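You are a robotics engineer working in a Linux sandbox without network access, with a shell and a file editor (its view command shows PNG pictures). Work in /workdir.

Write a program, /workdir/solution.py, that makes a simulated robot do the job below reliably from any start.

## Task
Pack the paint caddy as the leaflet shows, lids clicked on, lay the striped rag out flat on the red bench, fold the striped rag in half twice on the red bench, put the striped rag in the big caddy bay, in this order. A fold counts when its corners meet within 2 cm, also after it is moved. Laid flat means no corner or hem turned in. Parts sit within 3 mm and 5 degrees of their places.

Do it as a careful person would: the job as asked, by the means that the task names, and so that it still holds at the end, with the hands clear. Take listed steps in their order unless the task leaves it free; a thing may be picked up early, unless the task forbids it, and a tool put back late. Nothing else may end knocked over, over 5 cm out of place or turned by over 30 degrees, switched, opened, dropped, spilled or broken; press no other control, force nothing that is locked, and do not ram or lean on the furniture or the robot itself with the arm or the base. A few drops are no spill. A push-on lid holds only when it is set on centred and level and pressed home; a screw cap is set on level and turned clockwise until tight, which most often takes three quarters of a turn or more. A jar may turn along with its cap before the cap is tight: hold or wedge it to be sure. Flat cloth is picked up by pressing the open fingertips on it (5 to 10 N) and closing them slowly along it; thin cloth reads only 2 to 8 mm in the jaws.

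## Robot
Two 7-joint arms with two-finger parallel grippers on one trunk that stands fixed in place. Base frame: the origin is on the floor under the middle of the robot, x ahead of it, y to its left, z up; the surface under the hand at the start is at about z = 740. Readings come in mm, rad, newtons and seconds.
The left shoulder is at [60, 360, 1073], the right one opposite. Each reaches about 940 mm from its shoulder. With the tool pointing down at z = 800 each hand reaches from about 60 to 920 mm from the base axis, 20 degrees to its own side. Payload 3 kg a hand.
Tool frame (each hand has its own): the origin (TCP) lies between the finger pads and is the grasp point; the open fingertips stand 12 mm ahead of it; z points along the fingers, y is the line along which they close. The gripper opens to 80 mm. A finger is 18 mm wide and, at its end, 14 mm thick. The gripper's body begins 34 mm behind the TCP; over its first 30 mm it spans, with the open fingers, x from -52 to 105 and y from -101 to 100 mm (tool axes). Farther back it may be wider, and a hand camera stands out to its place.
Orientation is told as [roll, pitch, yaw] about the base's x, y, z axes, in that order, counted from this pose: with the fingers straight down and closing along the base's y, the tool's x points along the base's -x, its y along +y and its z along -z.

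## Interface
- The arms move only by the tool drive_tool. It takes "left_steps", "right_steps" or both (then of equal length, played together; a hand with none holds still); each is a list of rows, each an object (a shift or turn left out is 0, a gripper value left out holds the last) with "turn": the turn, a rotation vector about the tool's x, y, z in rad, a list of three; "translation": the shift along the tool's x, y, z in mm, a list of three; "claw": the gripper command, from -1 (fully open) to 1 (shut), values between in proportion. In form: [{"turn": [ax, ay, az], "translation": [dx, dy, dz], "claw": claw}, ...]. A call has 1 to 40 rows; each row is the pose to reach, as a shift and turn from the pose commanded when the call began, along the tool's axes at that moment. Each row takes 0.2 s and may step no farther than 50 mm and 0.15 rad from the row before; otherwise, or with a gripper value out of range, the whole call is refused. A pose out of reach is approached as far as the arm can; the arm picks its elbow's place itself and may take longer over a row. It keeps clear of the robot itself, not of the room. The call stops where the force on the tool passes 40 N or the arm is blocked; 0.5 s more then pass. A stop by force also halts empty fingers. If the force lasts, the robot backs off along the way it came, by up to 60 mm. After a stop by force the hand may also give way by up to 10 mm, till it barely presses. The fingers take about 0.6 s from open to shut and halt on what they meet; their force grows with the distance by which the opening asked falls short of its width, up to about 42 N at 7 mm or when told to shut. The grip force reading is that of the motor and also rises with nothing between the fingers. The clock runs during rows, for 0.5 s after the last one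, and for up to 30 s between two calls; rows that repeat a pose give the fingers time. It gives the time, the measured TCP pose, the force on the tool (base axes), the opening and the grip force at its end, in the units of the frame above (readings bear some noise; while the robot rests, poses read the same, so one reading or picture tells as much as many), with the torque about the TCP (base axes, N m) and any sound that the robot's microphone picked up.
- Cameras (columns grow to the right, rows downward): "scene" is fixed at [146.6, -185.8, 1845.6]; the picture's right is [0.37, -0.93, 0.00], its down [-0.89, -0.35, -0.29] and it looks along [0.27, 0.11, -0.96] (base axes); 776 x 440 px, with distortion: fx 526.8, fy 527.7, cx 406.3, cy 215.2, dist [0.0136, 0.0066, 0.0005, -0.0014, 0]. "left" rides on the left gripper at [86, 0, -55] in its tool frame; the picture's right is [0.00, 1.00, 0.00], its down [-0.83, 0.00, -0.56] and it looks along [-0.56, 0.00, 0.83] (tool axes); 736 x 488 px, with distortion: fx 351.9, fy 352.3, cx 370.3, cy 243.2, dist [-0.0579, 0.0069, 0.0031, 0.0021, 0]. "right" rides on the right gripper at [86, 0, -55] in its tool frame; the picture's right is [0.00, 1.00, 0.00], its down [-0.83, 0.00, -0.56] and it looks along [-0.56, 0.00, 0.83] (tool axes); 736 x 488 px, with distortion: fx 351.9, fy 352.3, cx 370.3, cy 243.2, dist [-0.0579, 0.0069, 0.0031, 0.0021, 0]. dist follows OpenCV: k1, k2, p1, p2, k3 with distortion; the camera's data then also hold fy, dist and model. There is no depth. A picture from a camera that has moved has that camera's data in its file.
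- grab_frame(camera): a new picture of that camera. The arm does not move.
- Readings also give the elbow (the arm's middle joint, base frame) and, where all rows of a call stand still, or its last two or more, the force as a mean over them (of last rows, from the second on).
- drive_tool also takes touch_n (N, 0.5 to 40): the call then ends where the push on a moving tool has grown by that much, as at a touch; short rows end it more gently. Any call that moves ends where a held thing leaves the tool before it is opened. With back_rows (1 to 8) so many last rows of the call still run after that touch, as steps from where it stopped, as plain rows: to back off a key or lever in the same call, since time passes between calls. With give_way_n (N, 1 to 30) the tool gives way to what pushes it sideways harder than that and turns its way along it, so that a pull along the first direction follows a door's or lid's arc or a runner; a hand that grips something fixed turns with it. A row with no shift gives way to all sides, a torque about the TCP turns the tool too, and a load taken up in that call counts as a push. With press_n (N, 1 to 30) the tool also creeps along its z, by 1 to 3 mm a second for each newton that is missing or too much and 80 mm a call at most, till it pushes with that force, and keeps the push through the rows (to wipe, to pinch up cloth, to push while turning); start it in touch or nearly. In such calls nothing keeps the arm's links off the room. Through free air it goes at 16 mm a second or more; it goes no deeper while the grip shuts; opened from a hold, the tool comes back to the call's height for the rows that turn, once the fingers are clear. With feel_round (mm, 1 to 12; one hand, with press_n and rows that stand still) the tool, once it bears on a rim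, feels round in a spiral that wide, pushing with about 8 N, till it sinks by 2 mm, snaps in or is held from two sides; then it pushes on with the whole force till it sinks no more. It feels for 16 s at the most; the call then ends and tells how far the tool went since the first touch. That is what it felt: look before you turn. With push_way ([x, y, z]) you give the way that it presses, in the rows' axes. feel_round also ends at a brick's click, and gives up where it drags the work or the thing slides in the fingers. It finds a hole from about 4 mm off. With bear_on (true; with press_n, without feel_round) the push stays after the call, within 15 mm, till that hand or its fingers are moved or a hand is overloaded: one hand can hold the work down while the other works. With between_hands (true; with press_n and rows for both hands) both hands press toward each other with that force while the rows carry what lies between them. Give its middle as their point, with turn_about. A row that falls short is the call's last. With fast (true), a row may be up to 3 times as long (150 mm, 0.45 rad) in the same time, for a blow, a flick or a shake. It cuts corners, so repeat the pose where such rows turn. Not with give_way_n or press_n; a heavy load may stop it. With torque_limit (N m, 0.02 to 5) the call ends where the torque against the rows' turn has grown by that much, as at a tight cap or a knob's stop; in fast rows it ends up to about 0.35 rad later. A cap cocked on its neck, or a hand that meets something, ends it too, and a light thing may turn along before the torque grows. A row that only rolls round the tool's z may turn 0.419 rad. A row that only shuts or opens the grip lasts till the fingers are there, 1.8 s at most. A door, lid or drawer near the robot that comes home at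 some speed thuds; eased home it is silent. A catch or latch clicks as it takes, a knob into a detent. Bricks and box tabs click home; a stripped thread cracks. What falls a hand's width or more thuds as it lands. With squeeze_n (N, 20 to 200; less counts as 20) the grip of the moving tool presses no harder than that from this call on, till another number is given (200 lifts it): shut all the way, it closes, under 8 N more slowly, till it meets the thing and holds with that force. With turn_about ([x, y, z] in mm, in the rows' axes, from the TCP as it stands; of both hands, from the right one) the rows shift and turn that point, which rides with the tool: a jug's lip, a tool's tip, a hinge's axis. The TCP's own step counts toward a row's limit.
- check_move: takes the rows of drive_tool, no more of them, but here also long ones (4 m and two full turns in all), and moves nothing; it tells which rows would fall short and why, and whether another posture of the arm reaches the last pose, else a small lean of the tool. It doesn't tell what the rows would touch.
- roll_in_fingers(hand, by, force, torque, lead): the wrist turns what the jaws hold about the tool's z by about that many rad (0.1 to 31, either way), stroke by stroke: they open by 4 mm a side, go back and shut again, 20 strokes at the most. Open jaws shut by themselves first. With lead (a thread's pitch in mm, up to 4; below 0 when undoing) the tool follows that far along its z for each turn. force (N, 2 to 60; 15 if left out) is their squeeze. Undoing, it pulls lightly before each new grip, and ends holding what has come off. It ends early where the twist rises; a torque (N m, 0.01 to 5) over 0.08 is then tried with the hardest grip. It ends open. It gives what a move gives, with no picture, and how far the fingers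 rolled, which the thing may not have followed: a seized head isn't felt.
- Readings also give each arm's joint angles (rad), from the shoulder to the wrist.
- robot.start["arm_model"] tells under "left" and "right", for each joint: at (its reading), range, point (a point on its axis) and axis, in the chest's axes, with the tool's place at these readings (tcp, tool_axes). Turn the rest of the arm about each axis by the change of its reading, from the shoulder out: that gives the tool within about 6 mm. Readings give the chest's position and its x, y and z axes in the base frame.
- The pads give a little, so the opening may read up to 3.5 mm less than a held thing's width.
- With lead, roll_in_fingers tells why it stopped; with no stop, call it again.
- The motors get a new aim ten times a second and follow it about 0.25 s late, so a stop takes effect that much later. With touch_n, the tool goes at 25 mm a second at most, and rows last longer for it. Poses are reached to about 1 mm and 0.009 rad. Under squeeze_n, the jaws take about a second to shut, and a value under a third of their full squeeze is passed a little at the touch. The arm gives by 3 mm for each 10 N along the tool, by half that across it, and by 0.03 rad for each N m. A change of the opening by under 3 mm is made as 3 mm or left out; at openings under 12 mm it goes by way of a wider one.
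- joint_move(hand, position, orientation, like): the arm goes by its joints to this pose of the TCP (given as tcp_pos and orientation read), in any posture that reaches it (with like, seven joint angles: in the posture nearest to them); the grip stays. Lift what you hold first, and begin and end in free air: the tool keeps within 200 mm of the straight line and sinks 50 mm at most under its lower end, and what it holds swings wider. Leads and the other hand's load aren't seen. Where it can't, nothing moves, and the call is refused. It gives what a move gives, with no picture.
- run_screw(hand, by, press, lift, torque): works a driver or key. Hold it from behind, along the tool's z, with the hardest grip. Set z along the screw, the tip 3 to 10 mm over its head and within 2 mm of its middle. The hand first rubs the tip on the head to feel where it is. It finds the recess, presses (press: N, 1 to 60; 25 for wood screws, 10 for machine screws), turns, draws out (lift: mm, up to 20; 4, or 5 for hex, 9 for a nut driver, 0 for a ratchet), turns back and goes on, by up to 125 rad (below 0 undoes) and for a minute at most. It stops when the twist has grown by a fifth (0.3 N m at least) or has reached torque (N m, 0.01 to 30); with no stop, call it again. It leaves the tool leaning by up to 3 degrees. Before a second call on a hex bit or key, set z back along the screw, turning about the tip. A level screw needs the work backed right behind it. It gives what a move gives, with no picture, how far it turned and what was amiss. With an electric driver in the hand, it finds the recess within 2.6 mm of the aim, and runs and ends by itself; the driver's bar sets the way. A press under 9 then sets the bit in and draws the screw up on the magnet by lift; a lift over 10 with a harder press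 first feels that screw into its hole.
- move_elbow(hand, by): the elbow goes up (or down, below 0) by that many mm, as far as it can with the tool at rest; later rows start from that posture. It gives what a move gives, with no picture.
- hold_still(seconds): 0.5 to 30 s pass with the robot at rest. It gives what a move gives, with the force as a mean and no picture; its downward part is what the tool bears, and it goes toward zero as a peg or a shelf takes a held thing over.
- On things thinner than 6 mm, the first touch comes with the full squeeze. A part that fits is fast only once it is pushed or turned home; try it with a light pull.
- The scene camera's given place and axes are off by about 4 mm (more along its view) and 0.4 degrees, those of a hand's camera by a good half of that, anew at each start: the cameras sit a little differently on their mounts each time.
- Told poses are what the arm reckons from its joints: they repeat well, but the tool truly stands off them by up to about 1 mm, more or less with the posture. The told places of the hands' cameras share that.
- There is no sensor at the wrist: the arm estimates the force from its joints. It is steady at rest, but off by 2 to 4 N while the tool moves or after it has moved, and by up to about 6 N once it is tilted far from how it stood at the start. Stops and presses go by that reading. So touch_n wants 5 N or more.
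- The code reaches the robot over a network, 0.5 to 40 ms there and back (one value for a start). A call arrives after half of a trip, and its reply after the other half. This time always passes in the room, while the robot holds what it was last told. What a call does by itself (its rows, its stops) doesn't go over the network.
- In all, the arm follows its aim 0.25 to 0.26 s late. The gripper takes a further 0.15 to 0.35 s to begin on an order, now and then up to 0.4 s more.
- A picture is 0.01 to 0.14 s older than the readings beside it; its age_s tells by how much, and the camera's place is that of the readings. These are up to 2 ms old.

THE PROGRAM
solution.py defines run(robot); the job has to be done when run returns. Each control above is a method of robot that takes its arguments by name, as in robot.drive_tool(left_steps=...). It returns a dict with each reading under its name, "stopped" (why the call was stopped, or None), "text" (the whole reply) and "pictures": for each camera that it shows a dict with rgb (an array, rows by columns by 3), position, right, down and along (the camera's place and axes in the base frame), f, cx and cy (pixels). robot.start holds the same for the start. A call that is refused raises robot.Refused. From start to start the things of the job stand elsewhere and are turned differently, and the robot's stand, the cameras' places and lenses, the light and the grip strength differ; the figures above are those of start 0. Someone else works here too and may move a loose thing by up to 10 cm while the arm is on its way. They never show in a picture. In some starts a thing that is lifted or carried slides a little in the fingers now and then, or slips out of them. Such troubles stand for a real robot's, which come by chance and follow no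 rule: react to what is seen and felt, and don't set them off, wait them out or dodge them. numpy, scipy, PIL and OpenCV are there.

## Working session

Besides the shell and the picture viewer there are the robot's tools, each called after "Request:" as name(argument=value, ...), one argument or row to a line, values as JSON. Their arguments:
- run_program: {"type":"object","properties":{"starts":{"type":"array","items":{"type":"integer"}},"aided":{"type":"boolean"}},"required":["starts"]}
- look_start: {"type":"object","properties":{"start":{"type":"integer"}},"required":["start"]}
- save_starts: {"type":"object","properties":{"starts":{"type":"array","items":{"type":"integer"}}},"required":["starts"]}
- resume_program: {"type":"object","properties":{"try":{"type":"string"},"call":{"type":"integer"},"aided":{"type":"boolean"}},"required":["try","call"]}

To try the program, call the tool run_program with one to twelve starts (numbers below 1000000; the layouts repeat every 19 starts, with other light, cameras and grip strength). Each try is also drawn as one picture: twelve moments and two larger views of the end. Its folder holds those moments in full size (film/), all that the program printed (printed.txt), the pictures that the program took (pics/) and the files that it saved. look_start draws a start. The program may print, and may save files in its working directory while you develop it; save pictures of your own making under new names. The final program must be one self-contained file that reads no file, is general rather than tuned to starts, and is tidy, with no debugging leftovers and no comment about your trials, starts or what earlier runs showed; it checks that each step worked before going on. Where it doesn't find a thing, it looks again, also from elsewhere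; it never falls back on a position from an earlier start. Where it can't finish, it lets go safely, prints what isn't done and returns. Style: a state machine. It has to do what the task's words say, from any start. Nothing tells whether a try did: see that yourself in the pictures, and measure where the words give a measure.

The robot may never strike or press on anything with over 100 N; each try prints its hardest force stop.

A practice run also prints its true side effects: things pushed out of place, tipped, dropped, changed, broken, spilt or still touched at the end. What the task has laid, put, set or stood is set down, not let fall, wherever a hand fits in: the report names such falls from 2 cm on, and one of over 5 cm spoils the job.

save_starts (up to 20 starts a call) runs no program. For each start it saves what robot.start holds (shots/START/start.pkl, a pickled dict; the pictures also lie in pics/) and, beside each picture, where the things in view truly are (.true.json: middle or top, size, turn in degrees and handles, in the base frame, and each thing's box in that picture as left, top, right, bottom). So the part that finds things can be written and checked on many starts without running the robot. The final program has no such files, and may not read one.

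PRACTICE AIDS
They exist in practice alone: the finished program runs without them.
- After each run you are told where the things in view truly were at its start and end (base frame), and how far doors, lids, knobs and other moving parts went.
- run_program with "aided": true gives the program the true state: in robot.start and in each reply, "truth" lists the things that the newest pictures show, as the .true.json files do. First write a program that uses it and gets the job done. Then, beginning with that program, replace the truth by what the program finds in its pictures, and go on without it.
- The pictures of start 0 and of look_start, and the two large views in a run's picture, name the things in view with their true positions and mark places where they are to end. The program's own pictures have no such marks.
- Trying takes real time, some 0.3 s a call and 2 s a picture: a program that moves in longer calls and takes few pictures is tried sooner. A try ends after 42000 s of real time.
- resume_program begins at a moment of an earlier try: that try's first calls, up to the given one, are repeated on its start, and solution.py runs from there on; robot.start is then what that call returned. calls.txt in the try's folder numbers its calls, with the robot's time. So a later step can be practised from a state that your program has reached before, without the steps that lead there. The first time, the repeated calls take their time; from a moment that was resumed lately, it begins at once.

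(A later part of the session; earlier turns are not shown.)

```bash
cd /workdir; cat parts/50_rag.py
```

```text
# ---------------------------------------------------------------- handling the rag
# Work with both hands is planned in a frame that has the left hand on its +y side. A lane is such a frame on
# free bench; a path lists (distance still to go along its x, height of the hands, roll of the hands).

PINCH_Z, CLEAR_Z = BENCH_Z + 19, BENCH_Z + 290
PINCH_FORCE, HEM_OPENING = 8.0, 40.0
TRAIL_PATH = [(550, 1255, 0), (490, 1230, 0), (90, 830, 0), (0, 800, 0)]
SPAN_PATH = [(300, 1020, 0), (280, 990, 0), (80, 800, 0), (0, 765, 0)]
# The cloth keeps a sharp bend, so the hands let a hem go while they still hold it up, rolled in line with it.
HEM_Z, HEM_ROLL = BENCH_Z + 56, 0.6
HEM_EXIT = (-20, HEM_Z + 8, HEM_ROLL)
# Into the bay: (y of the crease in the caddy's frame, height, roll of the hand).
STOW_PATH = [(280, 762, 0.0), (230, 790, -0.25), (175, 815, -0.45), (105, 815, -0.45), (47, 790, -0.25), (-1, 774, -0.3)]
SPREAD_PATH = [(330, BENCH_Z + 305, 0), (285, BENCH_Z + 275, 0), (90, HEM_Z + 20, 0.3), (10, HEM_Z, HEM_ROLL)]
# By the number of folds made: the least and the most that the outline's sides may measure along x and y,
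# and how far it may stay from the corners of its straightened sides.
NEAT_SIZES = np.array([[(420, 283), (446, 306)], [(288, 210), (308, 222.5)], [(138, 205), (166, 232)]])
NEAT_GAPS = (11.0, 9.0, 17.0)
NEAT_MISFIT, MOST_LIFTS = 17.8, 80
# For either fold: the fingers' distance from the sides, the hands' tilts to try, the aim's offset,
# and by how much the crease is lifted on the way, which leaves it round.
FOLD_INSETS, FOLD_TILTS = (32.0, 25.0), ((0.02, 0.04), (0.045, 0.06, 0.08))
FOLD_OFFSETS, FOLD_LIFTS = ((6.0, -3.0), (7.5, 2.0)), ((5.0, 5.0), (18.0, 0.0))
FOLD_OPENING, FOLD_HOLD = 46.0, 36.0
# Grips to try on the last crease: the inner finger's distance from it, the opening, the tilt and the least width
# held; each with its share of the way from the crease's middle to its closed end.
EDGE_GRIP, DEEP_GRIP = (18.0, 32.0, 0.11, 3.0), (42.0, 52.0, 0.06, 0.7)
CREASE_GRIPS = [(EDGE_GRIP, share) for share in (0.0, 0.82, 0.88, 0.79)] + [(DEEP_GRIP, 0.0)] * 2


def first_of(choices):
    return next(filter(None, choices), {})


def pair(gap, lean=0.0):
    """Both hands back to back on a frame's y axis, closing along its x."""
    return {hand: (np.array([0, SIDE[hand] * gap / 2, 0]), attitude(-SIDE[hand] * math.pi / 2, -lean)) for hand in HANDS}


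def alone(hand, roll=0.0):
    """One hand at a frame's origin, closing along its y."""
    return {hand: (np.zeros(3), attitude(0.0, 0.0, roll))}


def shifted(poses, frame, shift):
    """Poses of hands, given in a frame and shifted in it, in the base frame."""
    return {hand: (placed(frame, place + shift), turned(UP * frame[2]) @ axes) for hand, (place, axes) in poses.items()}


def leeway(place):
    """How far a hand may lean to gain reach; the higher it is, the farther."""
    return np.interp(place[2] - BENCH_Z, (28, 38, 55, 190, 310, 400), (0.0, 0.2, 0.3, 0.45, 0.55, 0.95))


def eased(hand, place, axes):
    """Above the bench, a hand leans away from its shoulder, or toward it, if it needs to for its reach."""
    hinge = unit(np.cross(place - SHOULDER[hand], UP))
    for _ in range(round(leeway(place) / 0.025)):
        span = stretch(hand, place, axes)
        lean = np.sign(span - np.clip(span, WRIST_NEAR + 10, WRIST_FAR - 10))
        axes = turned(0.025 * (-1 if wrist_bend(hand, place, axes) < LEAST_BEND - 0.03 else lean) * hinge) @ axes
    return place, axes


def tilted(poses, inward, angle):
    """Poses at an edge of the cloth, rolled so that the outer finger, which has none under it, nears the bench."""
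    return {hand: (place, turned(angle * np.cross(at(inward, 0), UP)) @ axes) for hand, (place, axes) in poses.items()}


def widened(grips, gain):
    return {hand: (place + (0, SIDE[hand] * gain / 2, 0), axes) for hand, (place, axes) in grips.items()}


def along(grips, lane, way, path):
    """The stations of hands that follow a path on a lane, this way along its x."""
    return [shifted({hand: (place, turned([0, way * roll, 0]) @ axes) for hand, (place, axes) in grips.items()},
                    lane, (-way * togo, 0, z)) for togo, z, roll in path]


def fold_path(half, lifts, roll=0.0):
    """Over a crease and down at a slant, so that the flap hangs straight; only the last bit draws it taut."""
    slant = [(togo, BENCH_Z + togo - 10 + lift, share * roll)
             for togo, lift, share in zip((half, 0.62 * half, 56), (*lifts, 0), (0, 0, 0.6))]
    return [(1.5 * half, BENCH_Z + 0.8 * half, 0), *slant, (21, BENCH_Z + 38, roll)]


def last_roll(grips, lane):
    """How far the wrists can roll as the hands end a fold on this lane."""
    for roll in (0.5, 0.4, 0.3, 0.2):
        poses = along(grips, lane, -1, [(-9, BENCH_Z + 46, roll)])[0]
        if all(wrist_bend(hand, *pose) > LEAST_BEND for hand, pose in poses.items()):
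            break
    return roll


class Folder:
    """The states that lay the rag out flat, fold it twice and put it in the big bay."""

    def __init__(self, site):
        self.site, self.arms = site, site.arms
        self.spot = self.outline = self.corners = self.yaw = None
        self.tips, self.strokes = [], []
        self.held_at, self.smoothed, self.facing = np.zeros(2), 0, -1
        self.hangs = self.short_hangs = self.misses = self.spreads = self.slides = self.lifts = 0
        self.folds = self.done = 0

    # -- looking

    def blanked(self, hand, view):
        """A hand's picture without the caddy, the leaflet and the other arm."""
        self.site.hide_caddy(view)
        self.site.hide_leaflet(view)
        place, axes = self.arms.pose(OTHER[hand])
        hull = place + HAND_HULL @ axes.T
        view.hide(hull)
        view.hide(np.vstack([hull[-4:], hull[-4:] - hull[-4:].mean(axis=0) + self.arms.reading[OTHER[hand] + "_elbow"]]))
        return view

    def see(self, hand, spot, distance):
        """The rag's outline near a spot; where part of it is out of sight, the hand looks again from elsewhere."""
        views = []
        for yaw in (0.0, 0.6, -0.6):
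            target = at(spot + 0.2 * distance * heading(yaw), BENCH_Z)
            views.append(self.blanked(hand, self.site.look_at(hand, target, distance, attitude(yaw, 0.5))))
            self.outline = rag_on_bench(self.site, views)
            spot = self.spot = self.outline.middle
            if self.site.busy or not self.outline.cut.any():
                break
        return self.outline

    # -- planning and moving

    def can_pinch(self, poses):
        points = self.site.obstacles()
        return all(in_reach(hand, place, axes, 4) and clearance(place, axes, 46, points) > 2
                   for hand, (place, axes) in poses.items())

    def pinch_pose(self, hand, spot, yaw, leans=(0.0, 0.15, -0.15, 0.3, -0.3, -0.45)):
        """A hand and its pose for a pinch at a spot, with the first of these leans that will do; else nothing."""
        choices = ({hand: (at(spot, PINCH_Z), attitude(yaw, -lean))} for lean in leans)
        return first_of(filter(self.can_pinch, choices))

    def fold_poses(self, frame, length):
        """Poses for both hands near the ends of an edge that lies on a frame's y axis and faces its x, or None."""
        poses = {}
        for hand in HANDS:
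            spot = placed(frame, (FOLD_OPENING / 2 - FOLD_HOLD, SIDE[hand] * (length / 2 - FOLD_INSETS[self.folds])))
            leans = (0.27, 0.35, 0.15, 0.05) if hand == "right" else (0.2, 0.3) if self.folds else (0.2, 0.1, 0.0)
            poses.update(self.pinch_pose(hand, spot, frame[2] - SIDE[hand] * math.pi / 2, leans))
        return poses if len(poses) == 2 else None

    def lane(self, footprint, stations, later, yaws, spots=None):
        """The cost of the best frame, if any, where a footprint lies free and the hands reach; and that frame.

        Room for the stations of later work, the first of the yaws and a place in line with the bay are preferred.
        """
        site = self.site
        spots = Grid(site.bench, 640, 10.0).xy.reshape(-1, 2) if spots is None else spots
        spots = np.pad(spots[site.room(spots) > 0], ((0, 0), (0, 1)))
        best, least = None, np.inf
        for yaw in yaws:
            turn = np.array([0, 0, yaw])
            covered = spots[:, None, :2] + placed(turn, footprint)
            margins = [site.room(covered).min(axis=1) - 2]
            musts = margins[:]
            for hand, (place, axes) in [pose for poses in stations + later for pose in shifted(poses, turn, 0).items()]:
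                span = stretch(hand, spots + place, axes)
                room = site.above_furniture(spots[:, None] + place + HAND_HULL @ axes.T).min(axis=1)
                reach = np.minimum(WRIST_FAR - 4 - span, span - WRIST_NEAR - 15) + 145 * leeway(place)
                bend = 30 + 150 * (wrist_bend(hand, spots + place, axes) - LEAST_BEND)
                musts.append(np.minimum(reach, room - 2))
                margins.append(np.minimum(musts[-1], bend))
            cost = np.exp(-np.maximum(margins + 2 * margins[:1], -200) / 20).sum(axis=0) + 0.6 * abs(yaw - yaws[0])
            cost += abs(within(site.caddy, covered.mean(axis=1))[:, 0]) / 500 + 3 * np.less(margins, 0).sum(axis=0)
            cost[np.min(musts[:1 + sum(map(len, stations))], axis=0) < 0] = np.inf
            if cost.min(initial=np.inf) < least:
                best, least = np.array([*spots[cost.argmin(), :2], yaw]), cost.min()
        return least, best

    def follow(self, stations, **options):
        return self.arms.travel({hand: [eased(hand, *poses[hand]) for poses in stations]
                                 for hand in stations[0]}, **options)

    def closing_in(self, frame, gap, lean):
        """Stations high over a frame that take the hands from side by side to close together on its y axis."""
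        return [shifted(pair(gap + share * (320 - gap), lean), subframe(frame, 0, 0, -share * frame[2]), (0, 0, CLEAR_Z))
                for share in (1.0, 0.75, 0.5, 0.25, 0.0)]

    def approach(self, poses, opening):
        routes = {hand: self.site.way(hand, place + 90 * UP, axes) for hand, (place, axes) in poses.items()}
        self.arms.travel(routes, opening=opening)

    def close_in(self, frame, gap, lean, opening):
        stations = self.closing_in(frame, gap, lean)
        self.arms.travel({hand: self.site.way(hand, *pose) for hand, pose in stations[0].items()}, opening=opening)
        self.follow(stations[1:])

    def press_on(self, poses, opening, force):
        self.follow([shifted(poses, np.zeros(3), 22 * UP)], opening=opening)
        self.follow([poses], touch_n=10)
        self.arms.jaws(list(poses), [opening] * 3, press_n=force)

    def pinch(self, poses, opening, anchor=(0, 0), check=True):
        """Press the open fingertips on the cloth and close them; a finger on the anchor's side stays where it is."""
        arms = self.arms
        self.press_on(poses, opening, PINCH_FORCE)
        gaps = [opening] * 3 + [*np.linspace(opening, 13, int(opening / 6)), 0, 0, 0, 0]
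        lagging = [opening, *gaps[:-4], 6, 6, 6]
        self.site.busy += list(poses)
        arms.play({hand: [(arms.aim[hand][0] + at(anchor, 0) * (opening - lag) / 2, axes, gap)
                          for gap, lag in zip(gaps if any(anchor) else gaps[:-2], lagging)]
                   for hand, (_, axes) in poses.items()}, press_n=PINCH_FORCE)
        if check:
            self.check_hold()

    def holds(self, hand):
        return 0.7 < self.arms.width(hand) < 25

    def check_hold(self):
        for hand in self.site.busy:
            if not self.holds(hand):
                raise Setback(f"the rag is not in the {hand} hand")

    def grips(self, frame):
        """The poses of the hands that hold the rag, in a frame and without their height."""
        return {hand: (at(within(frame, place), 0), turned(-UP * frame[2]) @ axes)
                for hand, (place, axes) in self.arms.aim.items() if hand in self.site.busy}

    def drape(self, frame, ways, path, size, yaws, rise, later=lambda way: [], span=None):
        """Lift the rag off a frame, turn with it to a free lane, and lay it down along that; gives the lane.

        The lane also suits the stations of later work. With a span, the hands draw the held edge taut first.
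        """
        arms, hands = self.arms, self.site.busy
        grips, self.lifts = self.grips(frame), self.lifts + 1
        slack = span - norm(grips["left"][0] - grips["right"][0]) if span else 0.0
        plans = []
        for rank, way in enumerate(ways):
            footprint = border(size[0] / 2, size[1] / 2, 9) + (way * (20 - size[0] / 2), 0)
            stations = along(widened(grips, slack), np.zeros(3), way, path + ([HEM_EXIT] if span else []))
            cost, lane = self.lane(footprint, stations, later(way), yaws)
            plans.append((cost + 12 * rank, way, lane, footprint))
        _, way, lane, footprint = min(plans, key=lambda plan: plan[0])
        if lane is None:
            raise Setback("there is no room for the rag on the bench")
        self.spot, self.held_at = placed(lane, footprint.mean(axis=0)), lane[:2]
        start = along(grips, lane, way, path)[0]
        before, after = (angles(hands[0], *poses[hands[0]])[0][0] for poses in (arms.aim, start))
        change = subframe(lane, -way * path[0][0], 0) - frame
        change[2] = after - before + wrap(change[2] - after + before)
        self.follow([shifted(grips, frame + share * change, (0, 0, rise + share * (path[0][1] - rise)))
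                     for share in np.arange(6) / 6] + [start], speed=180)
        self.check_hold()
        if span:
            grips = widened(grips, self.pull_taut(slack))
        self.follow(along(grips, lane, way, path[1:]), speed=140)
        self.check_hold()
        return lane

    def pull_taut(self, slack):
        """Draw the hands apart till the edge between them is straight; tells by how much."""
        arms = self.arms
        before = arms.aim["left"][0] - arms.aim["right"][0]

        def spread(by, **options):
            return self.follow([{hand: (place + SIDE[hand] * unit(before) * by / 2, axes)
                                 for hand, (place, axes) in arms.aim.items()}], **options)

        spread(-8)
        if not spread(max(slack, 0) + 42, speed=10, touch_n=5):
            raise Setback("the rag's edge does not come taut")
        spread(-6)
        return max(norm(arms.aim["left"][0] - arms.aim["right"][0]) - norm(before), 0.0)

    def let_go(self, opening=40, exits=((0, 0, 90),), keep=()):
        arms, hands = self.arms, [hand for hand in self.site.busy if hand not in keep]
        self.site.busy = list(keep)
        arms.jaws(hands, [opening])
        self.follow([{hand: (arms.aim[hand][0] + step, arms.aim[hand][1]) for hand in hands} for step in exits], speed=90)

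    def set_aside(self):
        """Put the rag down on free bench from the one hand that holds it."""
        place = self.arms.aim[self.site.busy[0]][0]
< truncated lines 286-462 >
...                     np.radians([0, 6, -6, 14, 22, 30]), BENCH_Z + 220, folding, RAG_LONG - 34)
        self.smoothed = 0
        self.let_hem_go(unit(lane[:2] - self.spot))
        self.site.retreat()
        return State.READ_RAG

    def let_hem_go(self, way):
        """Open the fingers and draw them from under the hem in this direction, so that it sinks."""
        poses = {hand: self.arms.aim[hand] for hand in self.site.busy}
        self.site.busy = []
        self.arms.jaws(list(poses), [HEM_OPENING])
        self.follow([shifted(tilted(poses, -way, roll), np.zeros(3), at(onward * way, rise))
                     for onward, rise, roll in ((30, 8, 0.0), (36, 60, -0.3))], speed=70)

    def iron(self, poses, outward):
        """Press the fingertips on the cloth and spread them: the inner one stays and holds it, the outer one smooths it."""
        arms, way = self.arms, at(outward, 0)
        for hand, (place, axes) in poses.items():
            poses.update(tilted({hand: (place, axes)}, outward, 0.012 - axes[2, 1] * np.sign(axes[:, 1] @ way)))
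        self.press_on(poses, 12, 6)
        gaps = [12, 12, *np.linspace(12, JAW, 10), JAW, JAW]
        arms.play({hand: [(arms.aim[hand][0] + way * (lag - 12) / 2, axes, gap) for gap, lag in zip(gaps, [12, *gaps])]
                   for hand, (_, axes) in poses.items()}, press_n=6)

    def stroke(self, spot, outward):
        """Stroke outward to a spot with the shut fingertips just above the cloth, and press it down there."""
        arms = self.arms
        choices = (self.pinch_pose(hand, spot - 12 * outward, yaw) for hand in HANDS for yaw in (0.0, -0.8, 0.8))
        for hand, (place, axes) in first_of(choices).items():
            place = place + UP * (BENCH_Z + 7.5 - lowest_of_hand(place, axes, 0))
            start = place - at(75 * outward, 0)
            self.site.go(hand, start + 45 * UP, axes, opening=0)
            arms.travel({hand: [(start, axes), (place, axes)]}, speed=90)
            arms.move(hand, place - 7 * UP, touch_n=6)
            arms.move(hand, place + 45 * UP)

    def smooth_rag(self):
        """Stroke over each corner or hem that stands up or is turned over; iron what that has not opened."""
        arms, self.smoothed = self.arms, self.smoothed + 1
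        for spot, outward in self.strokes:
            yaws = sorted(wrap(bearing(outward) + np.array([-1, 1]) * math.pi / 2), key=abs) * (self.smoothed > 1)
            poses = first_of(self.pinch_pose(hand, spot - 50 * outward, yaw) for yaw in yaws for hand in HANDS)
            for hand, (place, axes) in poses.items():
                place = place - at(32 * outward, 0)
                self.site.go(hand, place + 50 * UP, axes, opening=12)
                self.iron({hand: (place, axes)}, outward)
                arms.move(hand, arms.aim[hand][0] + 55 * UP)
            if not poses:
                self.stroke(spot, outward)
        return State.READ_RAG

    # -- folding it and putting it away

    def find_again(self, frame, guess, reach):
        """Where the hands' cameras now show the end of the rag that lay on a frame's y axis."""
        views, pattern = [self.site.look(hand) for hand in HANDS], self.outline.pattern(frame, 60)
        for reach, step, cell in ((reach, 2.0, 3.0), (5, 0.4, 1.0)):
            guess, score = match_pattern(views, pattern, BENCH_Z + 3, guess, reach,
                                         guess[2] + np.radians(step * np.arange(-4, 5)), cell)
        if score < 0.35:
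            raise Setback("the rag is not where it had been seen")
        return guess

    def halving_lane(self, target, grips):
        """How far the rag is best drawn along in the first fold, for the sake of both folds; gives its trailing end."""
        middle = np.array([RAG_LONG / 4, 0, math.pi / 2])
        stations = (along(grips, np.zeros(3), -1, [(5, BENCH_Z + 40, 0.5)])
                    + along(pair(165, 0.27), middle, -1, [(130, PINCH_Z, 0), (-150, HEM_Z, 0.4)]))
        _, lane = self.lane(placed(middle, border(RAG_SHORT / 2, RAG_LONG / 4, 9)), [], stations, target[2:],
                            placed(target, patch(0, 380, 0, 0, 39, 1)))
        return target if lane is None else lane

    def left_behind(self, source):
        """Whether a layer still lies where the loose corners of the lifted edge were."""
        spots = placed(at(self.corners[2], source[2]), [[at(xy, BENCH_Z + 2) for xy in patch(-18, -8, -70, -15, 4, 10)]])
        return (tint(self.site.look("left").colours_at(spots), 1) < 0.55 * tint(BENCH_COLOUR, 1)).mean() > 0.3

    def take_layers(self, poses, source):
        """Pinch an edge and raise it a little; where a layer slips or bunches, try again with more tilt."""
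        inward = -heading(source[2])
        for tilt in FOLD_TILTS[self.folds]:
            self.pinch(tilted(poses, inward, tilt), FOLD_OPENING, inward, check=False)
            grips, low = self.grips(subframe(source, 3 - FOLD_HOLD, 0)), dict(self.arms.aim)
            self.follow([shifted(low, np.zeros(3), at(20 * inward, 40))], speed=90)
            bunched = self.arms.width("left") > 8 and tilt < FOLD_TILTS[self.folds][-1]
            if all(map(self.holds, HANDS)) and not (self.folds and (bunched or self.left_behind(source))):
                return grips
            self.follow([shifted(low, np.zeros(3), 5 * UP)], speed=90)
            self.site.busy = []
        raise Setback("the rag's edge is not in both hands")

    def fold_over(self):
        """Take an end of the rag by its corners and lay it on the opposite end."""
        corners, folds = self.corners, self.folds
        source, target = between(corners[1], corners[2]), between(corners[0], corners[3])
        poses = self.fold_poses(source, norm(corners[2] - corners[1]))
        if poses is None:
            return self.begin_anew(self.outline.hems(self.held_at))
        gap, half = norm(poses["left"][0] - poses["right"][0]), norm((source - target)[:2]) / 2
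        self.close_in(source, gap, 0.25, FOLD_OPENING)
        grips, path = self.take_layers(poses, source), fold_path(half, FOLD_LIFTS[folds])
        lane = target if folds else self.halving_lane(target, grips)
        self.follow(along(grips, target, -1, path[:1]) + along(grips, lane, -1, path[:3]), speed=120)
        self.check_hold()
        lane = self.find_again(target, lane, 45)
        aside = folds * (norm(corners[3] - corners[0]) - norm(corners[2] - corners[1])) / 2
        goal = subframe(lane, FOLD_OFFSETS[folds][0], FOLD_OFFSETS[folds][1] + aside)
        self.follow(along(grips, goal, -1, fold_path(half, FOLD_LIFTS[folds], last_roll(grips, goal))[3:]), speed=90)
        self.check_hold()
        self.let_hem_go(-heading(lane[2]))
        self.folds, self.lifts, self.yaw = folds + 1, self.lifts + 1, lane[2] if folds else handy(lane[2] + math.pi / 2)
        room = self.site.beside_caddy(placed(lane, patch(half, half, -RAG_SHORT / 2, RAG_SHORT / 2, 1, 5))).min()
        onward = 0.0 if folds else max(102 - room, 0.0)
        self.stroke_hem(lane, grips, FOLD_INSETS[folds], onward)
        self.spot, self.smoothed, self.slides = placed(lane, (half / 2 - onward, 0)), 0, 0
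        self.follow(self.closing_in(subframe(lane, 130, 0), gap, 0.25)[::-1])
        self.site.retreat()
        return State.READ_RAG

    def stroke_hem(self, lane, grips, inset, onward):
        """Iron both corners of a hem that has just been laid down, and draw them on."""
        arms, outward = self.arms, -heading(lane[2])
        poses = along(widened(grips, 2 * (inset - 19)), lane, -1, [(84, PINCH_Z + 3 * self.folds, 0)])[0]
        self.follow([shifted(poses, np.zeros(3), 55 * UP)], opening=12)
        self.iron(poses, outward)
        if onward:
            self.follow([shifted(arms.aim, np.zeros(3), at(onward * outward, 0))], speed=60, press_n=5)
        self.follow([shifted(arms.aim, np.zeros(3), 75 * UP)], speed=120)

    def dab(self, hand, place):
        """Press the shut fingertips on the cloth below a place, and rise again."""
        arms = self.arms
        arms.move(hand, place + 45 * UP, opening=0)
        arms.move(hand, place, speed=60)
        arms.jaws([hand], [0] * 3, press_n=5)
        arms.move(hand, place + 60 * UP, speed=90)

    def uncurl_rag(self):
        """The top corner stays curled from the fold; a slight ridge, raised beside it and pressed flat, turns it down."""
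        arms, self.smoothed = self.arms, 1
        hem = between(self.corners[0], self.corners[3])
        corner, inward = subframe(at(self.corners[3], hem[2]), 0, -16), at(heading(hem[2]), 0)
        poses = self.pinch_pose("left", placed(corner, (34, 0)), hem[2] - math.pi / 2, (0.1, 0.0, 0.2, -0.1, 0.3))
        if poses:
            self.approach(poses, 36)
            self.press_on(shifted(poses, np.zeros(3), 3 * UP), 36, 6)
            place, axes = arms.aim["left"]
            gaps = [36] * 3 + [*np.linspace(36, 22, 4), 22, 22, 22]
            arms.play({"left": [(place + inward * (36 - lag) / 2, poses["left"][1], gap)
                                for gap, lag in zip(gaps, [36, *gaps])]}, press_n=6)
            arms.move("left", arms.aim["left"][0] + 50 * UP, speed=60)
            self.dab("left", poses["left"][0] + 2 * UP)
        return State.READ_RAG

    def slide(self, hand, ground, start, goal):
        """Press the spread fingertips on the folded rag and slide it from one frame to another."""
        arms = self.arms
        place, axes = shifted(alone(hand), start, UP * (ground + 18))[hand]
        self.site.go(hand, place + 45 * UP, axes, opening=JAW)
        self.slides += 1
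        arms.move(hand, place, touch_n=10)
        arms.jaws([hand], [JAW] * 3, press_n=7)
        low = arms.aim[hand][0][2]
        self.follow([shifted(alone(hand), start + share * (goal - start), UP * low) for share in (0.5, 1.0)],
                    speed=60, spin=0.5, press_n=7)
        arms.move(hand, arms.aim[hand][0] + 70 * UP, speed=90)

    def turn_rag(self):
        """Slide the folded rag round till its crease faces the big bay."""
        goal = subframe(self.site.caddy, 0, STOW_PATH[0][0] + 99, -math.pi / 2)
        self.slide("left", BENCH_Z, subframe(between(*self.corners[1:3]), -RAG_SHORT / 4 - 3, 0), goal)
        self.spot, self.yaw = goal[:2], goal[2]
        return State.READ_RAG

    def take_crease(self, frame, length):
        """Pinch the crease on a frame's x axis and raise it; tells where, and how far it reaches beyond the fingers.

        In the middle, a flat crease may slip under the outer finger; near its closed end it is rounder.
        """
        arms, inward = self.arms, heading(frame[2] + math.pi / 2)
        for (hold, opening, tilt, least), share in CREASE_GRIPS:
            poses = shifted(alone("right"), frame, (-share * length / 2, hold - opening / 2, PINCH_Z + 3))
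            self.approach(poses, opening)
            self.pinch(tilted(poses, inward, tilt), opening, inward, check=False)
            low = arms.aim["right"][0]
            with contextlib.suppress(Setback):
                arms.move("right", at(low, STOW_PATH[0][1] + 4), speed=60)
                if arms.width("right") > least:
                    return -share * length / 2, hold / 2
                arms.move("right", low + 3 * UP, speed=60)
            self.let_go(20, [30 * UP])
        raise Setback("the rag's crease is not in the hand")

    def stow_rag(self):
        """Draw the folded rag by its crease over the caddy's side, so that its layers never hang free."""
        site, arms = self.site, self.arms
        frame = subframe(between(self.corners[1], self.corners[2]), 0, 0, math.pi / 2)
        if abs(wrap(frame[2] - site.caddy[2])) > 0.15 or abs(within(site.caddy, frame[:2])[0]) > 25:
            return State.TURN_RAG if self.slides < 4 else self.begin_anew([])
        site.find_caddy_from_above()
        aside, beyond = self.take_crease(frame, norm(self.corners[2] - self.corners[1]))
        start = within(site.caddy, arms.aim["right"][0])[1] - beyond
        self.follow([shifted(alone("right", roll), site.caddy, (aside * np.interp(y, (47, 230), (0.75, 1)), y + beyond, z))
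                     for y, z, roll in STOW_PATH if y < start - 20], speed=70)
        self.check_hold()
        onward, laid = at(heading(site.caddy[2] - math.pi / 2), 0), arms.aim["right"][0]
        arms.move("right", laid + 4 * onward - 9 * UP, touch_n=8)
        self.slides = 0
        self.let_go(20, [3 * onward + 15 * UP, 10 * onward + 50 * UP])
        self.dab("right", at(laid - beyond * onward, CADDY_FLOOR + 21))
        return State.CHECK_BAY

    def centre_rag(self):
        """Slide the folded rag off the bay's walls."""
        caddy, corners = self.site.caddy, self.corners
        start = between(corners[1:3].mean(axis=0), corners[[0, 3]].mean(axis=0))
        self.slide("right", CADDY_FLOOR, subframe(start, 0, 8), subframe(caddy, BAY_MIDDLE[0], BAY_MIDDLE[1] + 8))
        return State.CHECK_BAY

    def check_bay(self):
        """The rag has to lie within the bay, folded as it was; else it is taken out to be done again."""
        site = self.site
        middle, self.yaw = self.part_in_bay(), site.caddy[2] - math.pi / 2
        if middle is None:
            raise Setback("the rag is not in the big bay")
        if self.folds == 2:
            neat = self.is_neat(loft=0)
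            room = (BAY_HALF - abs(within(site.caddy, self.outline.points) - BAY_MIDDLE)).min()
            if -85 < room < 4 and self.slides < 2:
                return State.CENTRE_RAG
            if neat and room > -6:
                self.done = 4
                return State.DONE
            if self.lifts > MOST_LIFTS:
                self.done = 2
                return State.GIVE_UP
        self.done = self.folds = 0
        spot = BAY_MIDDLE + np.clip(within(site.caddy, middle) - BAY_MIDDLE, (-90, 0), (90, 40))
        poses = shifted(alone("right"), site.caddy, at(spot, CADDY_FLOOR + 22))
        self.approach(poses, 60)
        self.pinch(poses, 60)
        self.arms.move("right", self.arms.aim["right"][0] + 300 * UP, speed=120)
        self.set_aside()
        return State.READ_RAG

    def recover(self):
        """After a setback: put the rag down if it is still held, rise clear and look for it anew."""
        site, arms = self.site, self.arms
        keep = [hand for hand in site.busy if self.holds(hand) and arms.place(hand)[2] > BENCH_Z + 70][:1]
        free, site.busy = [hand for hand in site.busy if hand not in keep], keep
        if free:
            arms.jaws(free, [HEM_OPENING])
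        site.retreat()
        for hand in keep:
            try:
                site.go(OTHER[hand], *PARKING[OTHER[hand]])
                self.set_aside()
            except Setback:
                arms.move(hand, at(arms.aim[hand][0], BENCH_Z + 45), touch_n=6)
                self.let_go()
            site.retreat()
        self.spot = None
        return State.READ_RAG
```

```bash
cd /workdir; sed -n 280,470p parts/50_rag.py
```

```text
        arms.jaws(hands, [opening])
        self.follow([{hand: (arms.aim[hand][0] + step, arms.aim[hand][1]) for hand in hands} for step in exits], speed=90)

    def set_aside(self):
        """Put the rag down on free bench from the one hand that holds it."""
        place = self.arms.aim[self.site.busy[0]][0]
        height = max(place[2], BENCH_Z + 240)
        path = [(60, height, 0), (0, BENCH_Z + 45, 0)]
        self.drape(at(place, 0), [-1], path, (260, 400), (0.0, -0.5, 0.5), height)
        self.let_go(JAW)

    # -- seeing how far the work has come

    def read_rag(self):
        """See how the rag lies, and go on from there."""
        site = self.site
        site.clutter, self.arms.tolerance = np.zeros((0, 3)), 15.0
        if self.spot is None:
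            if self.hangs and self.part_in_bay() is not None:
                return State.CHECK_BAY
            views = [self.blanked(hand, view) for hand, view in zip(HANDS, site.overview(self.hangs + 1))]
            self.spot = rag_on_bench(site, views).middle
        self.see("left", self.spot, (470, 340, 290)[self.folds])
        site.retreat()
        neat, hems = self.is_neat(), self.outline.hems(self.held_at)
        share = self.outline.area / (RAG_LONG * RAG_SHORT)
        if hems and share > 0.85 and self.smoothed < (1 if neat else 3 if self.has_size() else 2):
            self.strokes = self.smoothed and self.blunt_corners() or self.outline.wanting(*hems[0], not self.smoothed)
            return State.SMOOTH_RAG
        if self.folds == 2 and share < 0.35 and not self.smoothed:
            return State.UNCURL_RAG
        if neat:
            self.done = self.folds + 1
            return (State.FOLD_ONCE, State.FOLD_TWICE, State.STOW_RAG)[self.folds]
        return self.begin_anew(hems)

    def begin_anew(self, hems):
        """Spread the rag by a long edge if one lies open; else hang it, if it is folded near a loose corner."""
        if self.lifts > MOST_LIFTS:
            return State.GIVE_UP
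        self.tips = sorted(self.outline.tips(), key=lambda tip: norm(tip - self.corners[3]))[:1] if self.folds else []
        self.short_hangs, self.done, self.folds = 2 * (self.folds == 2), 0, 0
        return State.SPREAD_RAG if self.spreads < 4 and self.take_edge(hems) else State.HANG_RAG

    def is_neat(self, loft=1):
        """Whether the outline is the oblong that the folds made so far should give."""
        self.corners = self.outline.corners(self.yaw if self.folds else None)
        return (self.has_size() and not self.blunt_corners()
                and self.outline.area > 0.97 * side_lengths(self.corners).mean(axis=1).prod()
                and (self.folds < 2 or self.misfit(loft) < NEAT_MISFIT + max(self.lifts - 0.7 * MOST_LIFTS, 0) / 6))

    def has_size(self):
        sides, (least, most) = side_lengths(self.corners), NEAT_SIZES[self.folds]
        return (least < sides.min(axis=1)).all() and (sides.max(axis=1) < most).all()

    def blunt_corners(self):
        """Where an outline of the right size falls short of its corners, each with its outward way."""
        corners, outline = self.corners, self.outline
        blunt = (outline.gaps(corners) > NEAT_GAPS[self.folds]) | (outline.bluntness(corners) > 24) & (self.folds == 0)
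        return [(corner + 4 * way, -way) for corner in corners[blunt & self.has_size()]
                for way in [outline.inward(corner)]]

    def misfit(self, loft):
        """About how far apart the corners of the twice folded rag lie; its crease has loft till it is pressed.

        The stripes tell where the top layer ends; a layer that ends short makes the other half of its sheet stand out.
        """
        corners = self.corners
        (_, length), (crease, width) = side_lengths(corners) - loft * np.array([(4, 4), (6, 1)])
        short, aside, slope = self.outline.top_corner(at(corners[3], between(corners[0], corners[3])[2]))
        along = max(short - 1 - 2 * loft, 8 * (1 - short), 1.5 * abs(length - 146))
        across = max(aside, 1.5 * abs(width - 215), 2 * abs(crease - 217.5), 1.3 * self.outline.gaps(corners)[3])
        return math.hypot(along, across) + max(250 * (-slope - 0.02), 100 * (slope - 0.05), 0)

    def part_in_bay(self):
        """Look into the big bay; gives the middle of what lies in it of the rag, if anything does."""
        site = self.site
        view = site.find_caddy_from_above()
        try:
            self.outline = rag_in_bay(site, view)
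        except Setback:
            return None
        cells = self.outline.grid.xy
        inside = self.outline.mask & (abs(within(site.caddy, cells) - BAY_MIDDLE) < BAY_HALF).all(axis=-1)
        depth = ndimage.distance_transform_edt(inside) * self.outline.grid.cell
        return cells[depth > 0.9 * depth.max()].mean(axis=0) if depth.max() > 20 else None

    # -- laying it flat

    def take_edge(self, hems):
        """Pinch both ends of the first of these long edges that is in reach; false if none is."""
        for right, left, way in hems[:2]:
            yaw, poses = between(right, left)[2], {}
            for hand, tip in (("left", left), ("right", right)):
                spot, square = tip + 20 * self.outline.inward(tip), yaw - SIDE[hand] * math.pi / 2
                poses.update(first_of(self.pinch_pose(hand, spot, square + spin) for spin in (0.0, -0.3, 0.3, -0.6)))
            if len(poses) == 2:
                self.spreads, self.facing, inward = self.spreads + 1, way, -way * heading(yaw)
                self.approach(poses, 44)
                self.pinch(tilted(poses, inward, 0.02), 44, 0.4 * inward)
                return True
        return False

    def tip_grip(self, tips, depth):
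        """A hand and its pose for pinching the rag this far from one of its tips, and the way that tip points."""
        for hand in HANDS:
            for tip in tips:
                outward = bearing(-self.outline.inward(tip))
                place = at(tip - depth * heading(outward), PINCH_Z)
                choices = itertools.product((0.2, LEAST_BEND), (0.0, -0.15, 0.15, -0.3, 0.3), (-1, -3, 1, 3, -2, 2))
                for bend, lean, spin in choices:
                    poses = {hand: (place, attitude(outward + spin * math.pi / 4, lean))}
                    if wrist_bend(hand, *poses[hand]) > bend and self.can_pinch(poses):
                        return hand, poses, outward
        raise Setback("the rag is out of reach")

    def hang_rag(self):
        """Lift the rag and trail it onto the bench: what hangs lowest, and lies last, is a corner.

        A tip is taken with a narrow pinch, and with a wide one after a miss. Where layers cling together,
        so that the rag hangs short, a narrow pinch well inside takes the top one alone.
        """
        site, arms = self.site, self.arms
        self.hangs, self.spreads = self.hangs + 1, 0
        depth, opening = (85, 40) if self.short_hangs % 3 == 2 else (55, 60) if self.misses % 2 else (19, 40)
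        hand, poses, outward = self.tip_grip([*self.tips, *np.roll(self.outline.tips(), -(self.hangs // 3), axis=0)], depth)
        place, axes = poses[hand]
        site.go(hand, place + 100 * UP, axes, opening=opening)
        self.misses += 1
        self.pinch(poses, opening)
        self.misses = 0
        if hand == "right":
            self.set_aside()
            return State.READ_RAG
        facing = np.clip(wrap(bearing(axes[:, 1]) - outward + 0.8) - 0.8, -2.6, 0.9)
        frame = at(place, bearing(axes[:, 1]) - facing)
        tail = {h: (np.array([-450, 0, PINCH_Z]), attitude(-math.pi / 2 * (h == "left"))) for h in HANDS}
        lane = self.drape(frame, [1], TRAIL_PATH, (500, 200), np.radians([90, 75, 105, 60, 120]), BENCH_Z + 170,
                          lambda way: [tail])
        outline = self.see("right", placed(lane, (-370, 0)), 380)
        self.tips = outline.points[[within(lane, outline.points)[:, 0].argmin()]]
        if norm(self.tips[0] - lane[:2]) > 375:
            self.short_hangs = 0
            return State.SPAN_RAG
        self.short_hangs += 1
        arms.move(hand, at(arms.aim[hand][0], BENCH_Z + 40))
        self.let_go(JAW)
        return State.HANG_RAG

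    def span_rag(self):
        """Hold the rag by two opposite corners and lay it down: the other two then point away from the hands."""
        arms, outline, tip = self.arms, self.outline, self.tips[0]
        axis = unit(arms.aim["left"][0][:2] - tip)
        stripes = outline.stripes(tip + 50 * axis, 70)
        way = math.copysign(1, wrap(bearing(stripes) - bearing(axis), math.pi))
        inward = outline.inward(tip)
        poses = self.pinch_pose("right", tip + 20 * inward, bearing(inward) + way * 0.7)
        if not poses:
            arms.move("left", at(arms.aim["left"][0], BENCH_Z + 40))
            self.let_go(JAW)
            return State.HANG_RAG
        self.approach(poses, 40)
        self.pinch(poses, 40)
        frame = between(arms.aim["right"][0], arms.aim["left"][0])
        ends = [shifted(pair(410), np.array([-way * 110, -side * 75, side * way * 0.58]), UP * PINCH_Z) for side in (1, -1)]
        self.drape(frame, [way], SPAN_PATH, (250, 540), np.radians([0, 12, -12, 24, -24, -36]), BENCH_Z + 200,
                   lambda _: ends)
        self.let_go(60)
        return State.READ_RAG

    def spread_rag(self):
        """Held by the two corners of a long edge, the rag hangs open and can be laid out.

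        It is turned over, so that the pinched hem, and a corner that has curled under, come to lie on top.
        """
        def folding(way):
            middle = np.array([way * (20 - RAG_SHORT / 2), 0, 0])
            return (along(pair(240, 0.1), middle - UP * math.pi / 2, -1, [(200, PINCH_Z, 0)])
                    + along(pair(175, 0.27), middle, -1, [(-155, HEM_Z, 0.4)]))

        frame = between(self.arms.aim["right"][0], self.arms.aim["left"][0])
        lane = self.drape(frame, [-self.facing, self.facing], SPREAD_PATH, (RAG_SHORT + 10, RAG_LONG + 90),
                          np.radians([0, 6, -6, 14, 22, 30]), BENCH_Z + 220, folding, RAG_LONG - 34)
        self.smoothed = 0
        self.let_hem_go(unit(lane[:2] - self.spot))
        self.site.retreat()
        return State.READ_RAG

    def let_hem_go(self, way):
        """Open the fingers and draw them from under the hem in this direction, so that it sinks."""
        poses = {hand: self.arms.aim[hand] for hand in self.site.busy}
```

```bash
cd /workdir; cat parts/45_cloth.py parts/90_main.py
```

```text
# ---------------------------------------------------------------- seeing the rag

RAG_LONG, RAG_SHORT, STRIPE_PITCH = 429.0, 292.0, 47.2
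QUADRANTS = np.array([(-1, -1), (1, -1), (1, 1), (-1, 1)])


def tint(colours, channel):
    """How far red outweighs another channel."""
    return (colours[..., 0] - colours[..., channel]) / (colours[..., 0] + colours[..., channel] + 1e-3)


def handy(yaw):
    """Of a frame's yaw and its opposite, the one at which the hands can work on its y axis without crossing."""
    return wrap(yaw + math.pi / 4, math.pi) - math.pi / 4


class Outline:
    """The rag's shape from above: of the cells that look like cloth, the patch with the most stripes."""

    def __init__(self, grid, cloth, blue, shown):
        blobs, count = ndimage.label(ndimage.binary_opening(cloth & shown, np.ones((2, 2))))
        striped = ndimage.sum_labels(blue & (blobs > 0), blobs, np.arange(count + 1)) * grid.cell ** 2
        if striped.max() < 150:
            raise Setback("the rag is not to be seen")
        self.grid = grid
        self.mask = ndimage.binary_fill_holes(blobs == striped.argmax())
        self.blue = blue & self.mask
        contours = cv2.findContours(self.mask.astype(np.uint8), cv2.RETR_EXTERNAL, cv2.CHAIN_APPROX_NONE)[0]
        cells = tuple(max(contours, key=len)[:, 0, ::-1].T)
        self.points = grid.xy[cells]
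        self.cut = ndimage.binary_dilation(~shown, iterations=3)[cells]
        self.middle = grid.xy[self.mask].mean(axis=0)
        self.area = self.mask.sum() * grid.cell ** 2
        slope_x, slope_y = np.gradient(cv2.GaussianBlur(self.blue.astype(np.float32), (0, 0), 1.5))
        self.grain = (slope_x + 1j * slope_y) ** 2

    def corners(self, yaw=None):
        """Where its four straightened sides meet, in the order of QUADRANTS for a frame at about this yaw.

        Without a yaw, the frame's x runs along the longer sides.
        """
        middle, size, degrees = cv2.minAreaRect(self.points.astype(np.float32))
        turn = math.radians(degrees) + (math.pi / 2 if size[0] < size[1] else 0.0)
        turn = handy(turn) if yaw is None else yaw + wrap(turn - yaw, math.pi / 2)
        lines = []
        for angle in turn + np.arange(-2, 2) * math.pi / 2:
            out, along = within(np.array([*middle, angle]), self.points).T
            side = (out > out.max() - 30) & (abs(along) < 0.85 * along.max())
            slope, offset = least_squares(lambda line: line[0] * along[side] + line[1] - out[side] if side.any() else 0,
                                          (0.0, out.max() - 3), loss="soft_l1").x
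            normal = heading(angle) - np.clip(slope, -0.3, 0.3) * heading(angle + math.pi / 2)
            lines.append([*normal, normal @ middle + offset + self.grid.cell / 2])
        meeting = np.stack([lines, np.roll(lines, -1, axis=0)], axis=1)
        return np.linalg.solve(meeting[..., :2], meeting[..., 2:])[..., 0]

    def gaps(self, spots):
        """How far the outline stays from each of these spots."""
        return np.linalg.norm(self.points - spots[:, None], axis=2).min(axis=1)

    def bluntness(self, corners):
        """How wide the outline is just behind the tip of each corner; one that is turned in leaves it wide."""
        widths = []
        for before, corner, after in zip(np.roll(corners, 1, axis=0), corners, np.roll(corners, -1, axis=0)):
            depth, across = within(at(corner, bearing(unit(before - corner) + unit(after - corner))), self.points).T
            widths.append(np.ptp(across[depth < depth.min() + 7]))
        return np.array(widths)

    def near(self, spot, reach):
        return np.linalg.norm(self.grid.xy - spot, axis=2) < reach

    def inward(self, tip):
        return unit(self.grid.xy[self.mask & self.near(tip, 45)].mean(axis=0) - tip)

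    def tips(self):
        """Where the outline comes to a point, those most like a corner first."""
        disc = cv2.getStructuringElement(cv2.MORPH_ELLIPSE, (int(22 / self.grid.cell) * 2 + 1,) * 2).astype(np.float32)
        filled = self.grid.read(cv2.filter2D(self.mask.astype(np.float32), -1, disc / disc.sum()), self.points)
        pointed = (filled == ndimage.minimum_filter1d(filled, 31, mode="wrap")) & (filled < 0.47)
        pointed &= ~ndimage.maximum_filter1d(self.cut, 9, mode="wrap")
        merit = np.linalg.norm(self.points - self.middle, axis=1) / 1500 - filled
        return self.points[pointed][np.argsort(-merit[pointed])]

    def stripes(self, spot, reach):
        """The direction of the stripes near a spot; they run along the rag's long sides."""
        return heading(np.angle(self.grain[self.near(spot, reach)].sum()) / 2 + math.pi / 2)

    def hems(self, suspect):
        """The long edges that lie open from tip to tip, the cleanest first, but one at a suspect place last.

        Each is given as its right tip, its left tip, and the way it faces along the x of the frame between them.
        A long edge runs with the stripes beside it; with no hem turned in, it also keeps their spacing.
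        """
        found, slopes = [], np.arange(-0.2, 0.201, 0.005)
        cells, grain, blue = self.grid.xy[self.mask], self.grain[self.mask], self.blue[self.mask]
        for right, left in itertools.combinations(sorted(self.tips(), key=lambda tip: tip @ (0.35, 1)), 2):
            frame, length = between(right, left), norm(left - right)
            way = -math.copysign(1, within(frame, self.middle)[0])
            out, along = (within(frame, cells) * (way, 1)).T
            close, beside = (-65 < out) & (out < 0), blue & (-105 < out) & (out < -12)
            if not -95 < length - RAG_LONG < 25 or (close & blue).sum() * self.grid.cell ** 2 < 500 or not beside.any():
                continue
            parallel = (grain[close].sum() * np.exp(-2j * frame[2])).real / abs(grain[close]).sum()
            waves = np.exp(2j * math.pi * (out[beside] + 3 - slopes[:, None] * along[beside]) / STRIPE_PITCH).mean(axis=1)
            best = abs(waves).argmax()
            astray = max(abs(np.angle(waves[best])) * STRIPE_PITCH / math.pi, abs(slopes[best]) * length)
            cost = astray + abs(length - RAG_LONG) / 4 + 60 * (norm(frame[:2] - suspect) < 80)
            if parallel > 0.75:
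                found.append((cost - 40 * abs(waves[best]) - 200 * parallel, right, left, way))
        return [hem[1:] for hem in sorted(found, key=lambda hem: hem[0])]

    def wanting(self, right, left, way, corners):
        """Bare spots, or corners, that a flat rag with this long edge would reach, each with its outward way."""
        frame = between(right, left)
        along = within(frame, self.points)[:, 1]
        frame = subframe(frame, -way * (RAG_SHORT / 2 - 2), (along.max() + along.min()) / 2)
        rim = np.array([spot for spot in patch(-1, 1, -1, 1, 4, 6) if abs(spot).max() == 1])
        spots = placed(frame, rim * (RAG_SHORT / 2 - 3, RAG_LONG - np.ptp(along) / 2))
        bare = (self.gaps(spots) > 9) & ~self.grid.read(self.mask, spots) | corners & (abs(rim).min(axis=1) == 1)
        return [(spot, heading(frame[2] + bearing(np.trunc(side)))) for spot, side in zip(spots[bare], rim[bare])]

    def top_corner(self, frame):
        """By its stripes, how far the top layer ends short of a frame's y axis and of its x axis; and their slope.

        The frame lies at the loose corner of the twice folded rag; one long hem of the rag is blue, the other white.
        """
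        x, y = within(frame, self.grid.xy[self.blue]).T
        near, slopes = abs(y + 60) < 40, np.arange(-0.25, 0.251, 0.01)
        inner = near & (35 < x) & (x < 120)
        waves = np.exp(2j * math.pi * (x[inner] - slopes[:, None] * y[inner]) / STRIPE_PITCH).sum(axis=1)
        best = abs(waves).argmax()
        first = 3.5 if (near & (x < 25)).sum() * self.grid.cell ** 2 > 150 else -3.5
        short = (np.angle(waves[best]) * STRIPE_PITCH / math.tau - first + 8) % STRIPE_PITCH - 8
        stripe = np.sort(np.append(y[(abs(x - slopes[best] * y - short - first - STRIPE_PITCH) < 2) & (y > -70)], -70))
        return short, -stripe[np.append(np.diff(stripe) > 4, True).argmax()], slopes[best]

    def pattern(self, frame, reach):
        """A pattern, in this frame, by which to find again the part of the outline near the frame's y axis."""
        local = within(frame, self.grid.xy)
        depth = ndimage.distance_transform_edt(self.mask) + ndimage.distance_transform_edt(~self.mask)
        band = (depth * self.grid.cell < 9) & (abs(local[..., 0]) < reach)
        return [(local[band & self.mask][::7], NOT_BARE, 1.0), (local[band & ~self.mask][::7], votes(BARE), 1.0)]


def side_lengths(corners):
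    """Lengths of the two sides along x, and of the two along y."""
    return np.linalg.norm(np.roll(corners, -1, axis=0) - corners, axis=1).reshape(2, 2).T


def between(right, left):
    """The frame midway between two spots whose y axis runs from the first to the second."""
    return np.array([*(right + left)[:2] / 2, wrap(bearing(left - right) - math.pi / 2)])


def subframe(frame, x, y, yaw=0.0):
    return np.array([*placed(frame, (x, y)), frame[2] + yaw])


def rag_on_bench(site, views):
    grid = Grid(site.bench, 640, 2.0)
    cells = grid.level(BENCH_Z + 3)
    seen = np.array([view.classes_at(cells) for view in views])
    redness = np.array([tint(view.colours_at(cells), 1) for view in views])
    shown = (seen != HIDDEN) & site.on_bench(cells, 8)
    if not np.isin(seen[shown], BARE).any():
        raise Setback("the bench is not to be seen")
    bare = shown & (redness > 0.58 * np.median(redness[shown & np.isin(seen, BARE)]))
    return Outline(grid, ~bare.any(axis=0), (seen == BLUE).any(axis=0), shown.any(axis=0))


def rag_in_bay(site, view):
    grid = Grid(placed(site.caddy, BAY_MIDDLE), 260, 1.5)
    cells = grid.level(CADDY_FLOOR + 5)
    seen, warmth = view.classes_at(cells), tint(view.colours_at(cells), 2)
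    rim = placed(site.caddy, [[at(BAY_MIDDLE + xy, CADDY_TOP) for xy in border(*(BAY_HALF + 3), 20)]])
    shown = (seen != HIDDEN) & (within(site.caddy, grid.xy)[..., 1] > BAY_MIDDLE[1] - BAY_HALF[1] - 10)
    return Outline(grid, warmth < 0.72 * np.median(tint(view.colours_at(rim), 2)), seen == BLUE, shown)


# ---------------------------------------------------------------- the job

RAG_STEPS = ("laid out flat", "folded once", "folded twice", "in the big bay")
MOST_SETBACKS, MOST_STEPS = 40, 400


def run_states(robot, steps, state):
    """Go from state to state till one is reached that is not among these steps."""
    setbacks = 0
    for _ in range(MOST_STEPS):
        if state not in steps:
            return state
        try:
            state = steps[state]()
        except (Setback, robot.Refused) as trouble:
            print(f"Setback in {state.name}: {trouble}")
            setbacks += 1
            state = State.RECOVER if setbacks < MOST_SETBACKS else State.GIVE_UP
    return State.GIVE_UP


def give_up(robot, packer, folder):
    """Put down what is held, take the hands away and tell what is left undone."""
    for step in (packer.let_go, folder.recover):
        try:
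            step()
        except (Setback, robot.Refused) as trouble:
            print(f"Setback while letting go: {trouble}")
    undone = [f"the {title(name)} is not in its place" for name in PARTS if name not in packer.site.packed]
    undone += [f"the rag is not {step}" for step in RAG_STEPS[folder.done:]]
    print("Not done: " + "; ".join(undone) + ".")


def run(robot):
    site = Workplace(robot)
    packer, folder = Packer(site), Folder(site)
    packing = {State.SURVEY: packer.survey, State.CHOOSE: packer.choose, State.SEARCH: packer.search,
               State.NUDGE: packer.nudge, State.PICK: packer.pick, State.SET_DOWN: packer.set_down,
               State.SEAT_POT: packer.seat_pot, State.FIT_LID: packer.fit_lid, State.LAY_BRUSH: packer.lay_brush,
               State.TRIM_BRUSH: packer.trim_brush, State.CHECK_CADDY: packer.check_caddy,
               State.RECOVER: packer.recover}
    folding = {State.READ_RAG: folder.read_rag, State.HANG_RAG: folder.hang_rag, State.SPAN_RAG: folder.span_rag,
               State.SPREAD_RAG: folder.spread_rag, State.SMOOTH_RAG: folder.smooth_rag,
               State.FOLD_ONCE: folder.fold_over, State.FOLD_TWICE: folder.fold_over,
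               State.UNCURL_RAG: folder.uncurl_rag, State.TURN_RAG: folder.turn_rag, State.STOW_RAG: folder.stow_rag,
               State.CENTRE_RAG: folder.centre_rag, State.CHECK_BAY: folder.check_bay, State.RECOVER: folder.recover}
    state = run_states(robot, packing, State.SURVEY)
    state = run_states(robot, folding, state)
    if state is State.DONE:
        print("Done: the caddy is packed, and the rag lies folded in its big bay.")
    else:
        give_up(robot, packer, folder)
```

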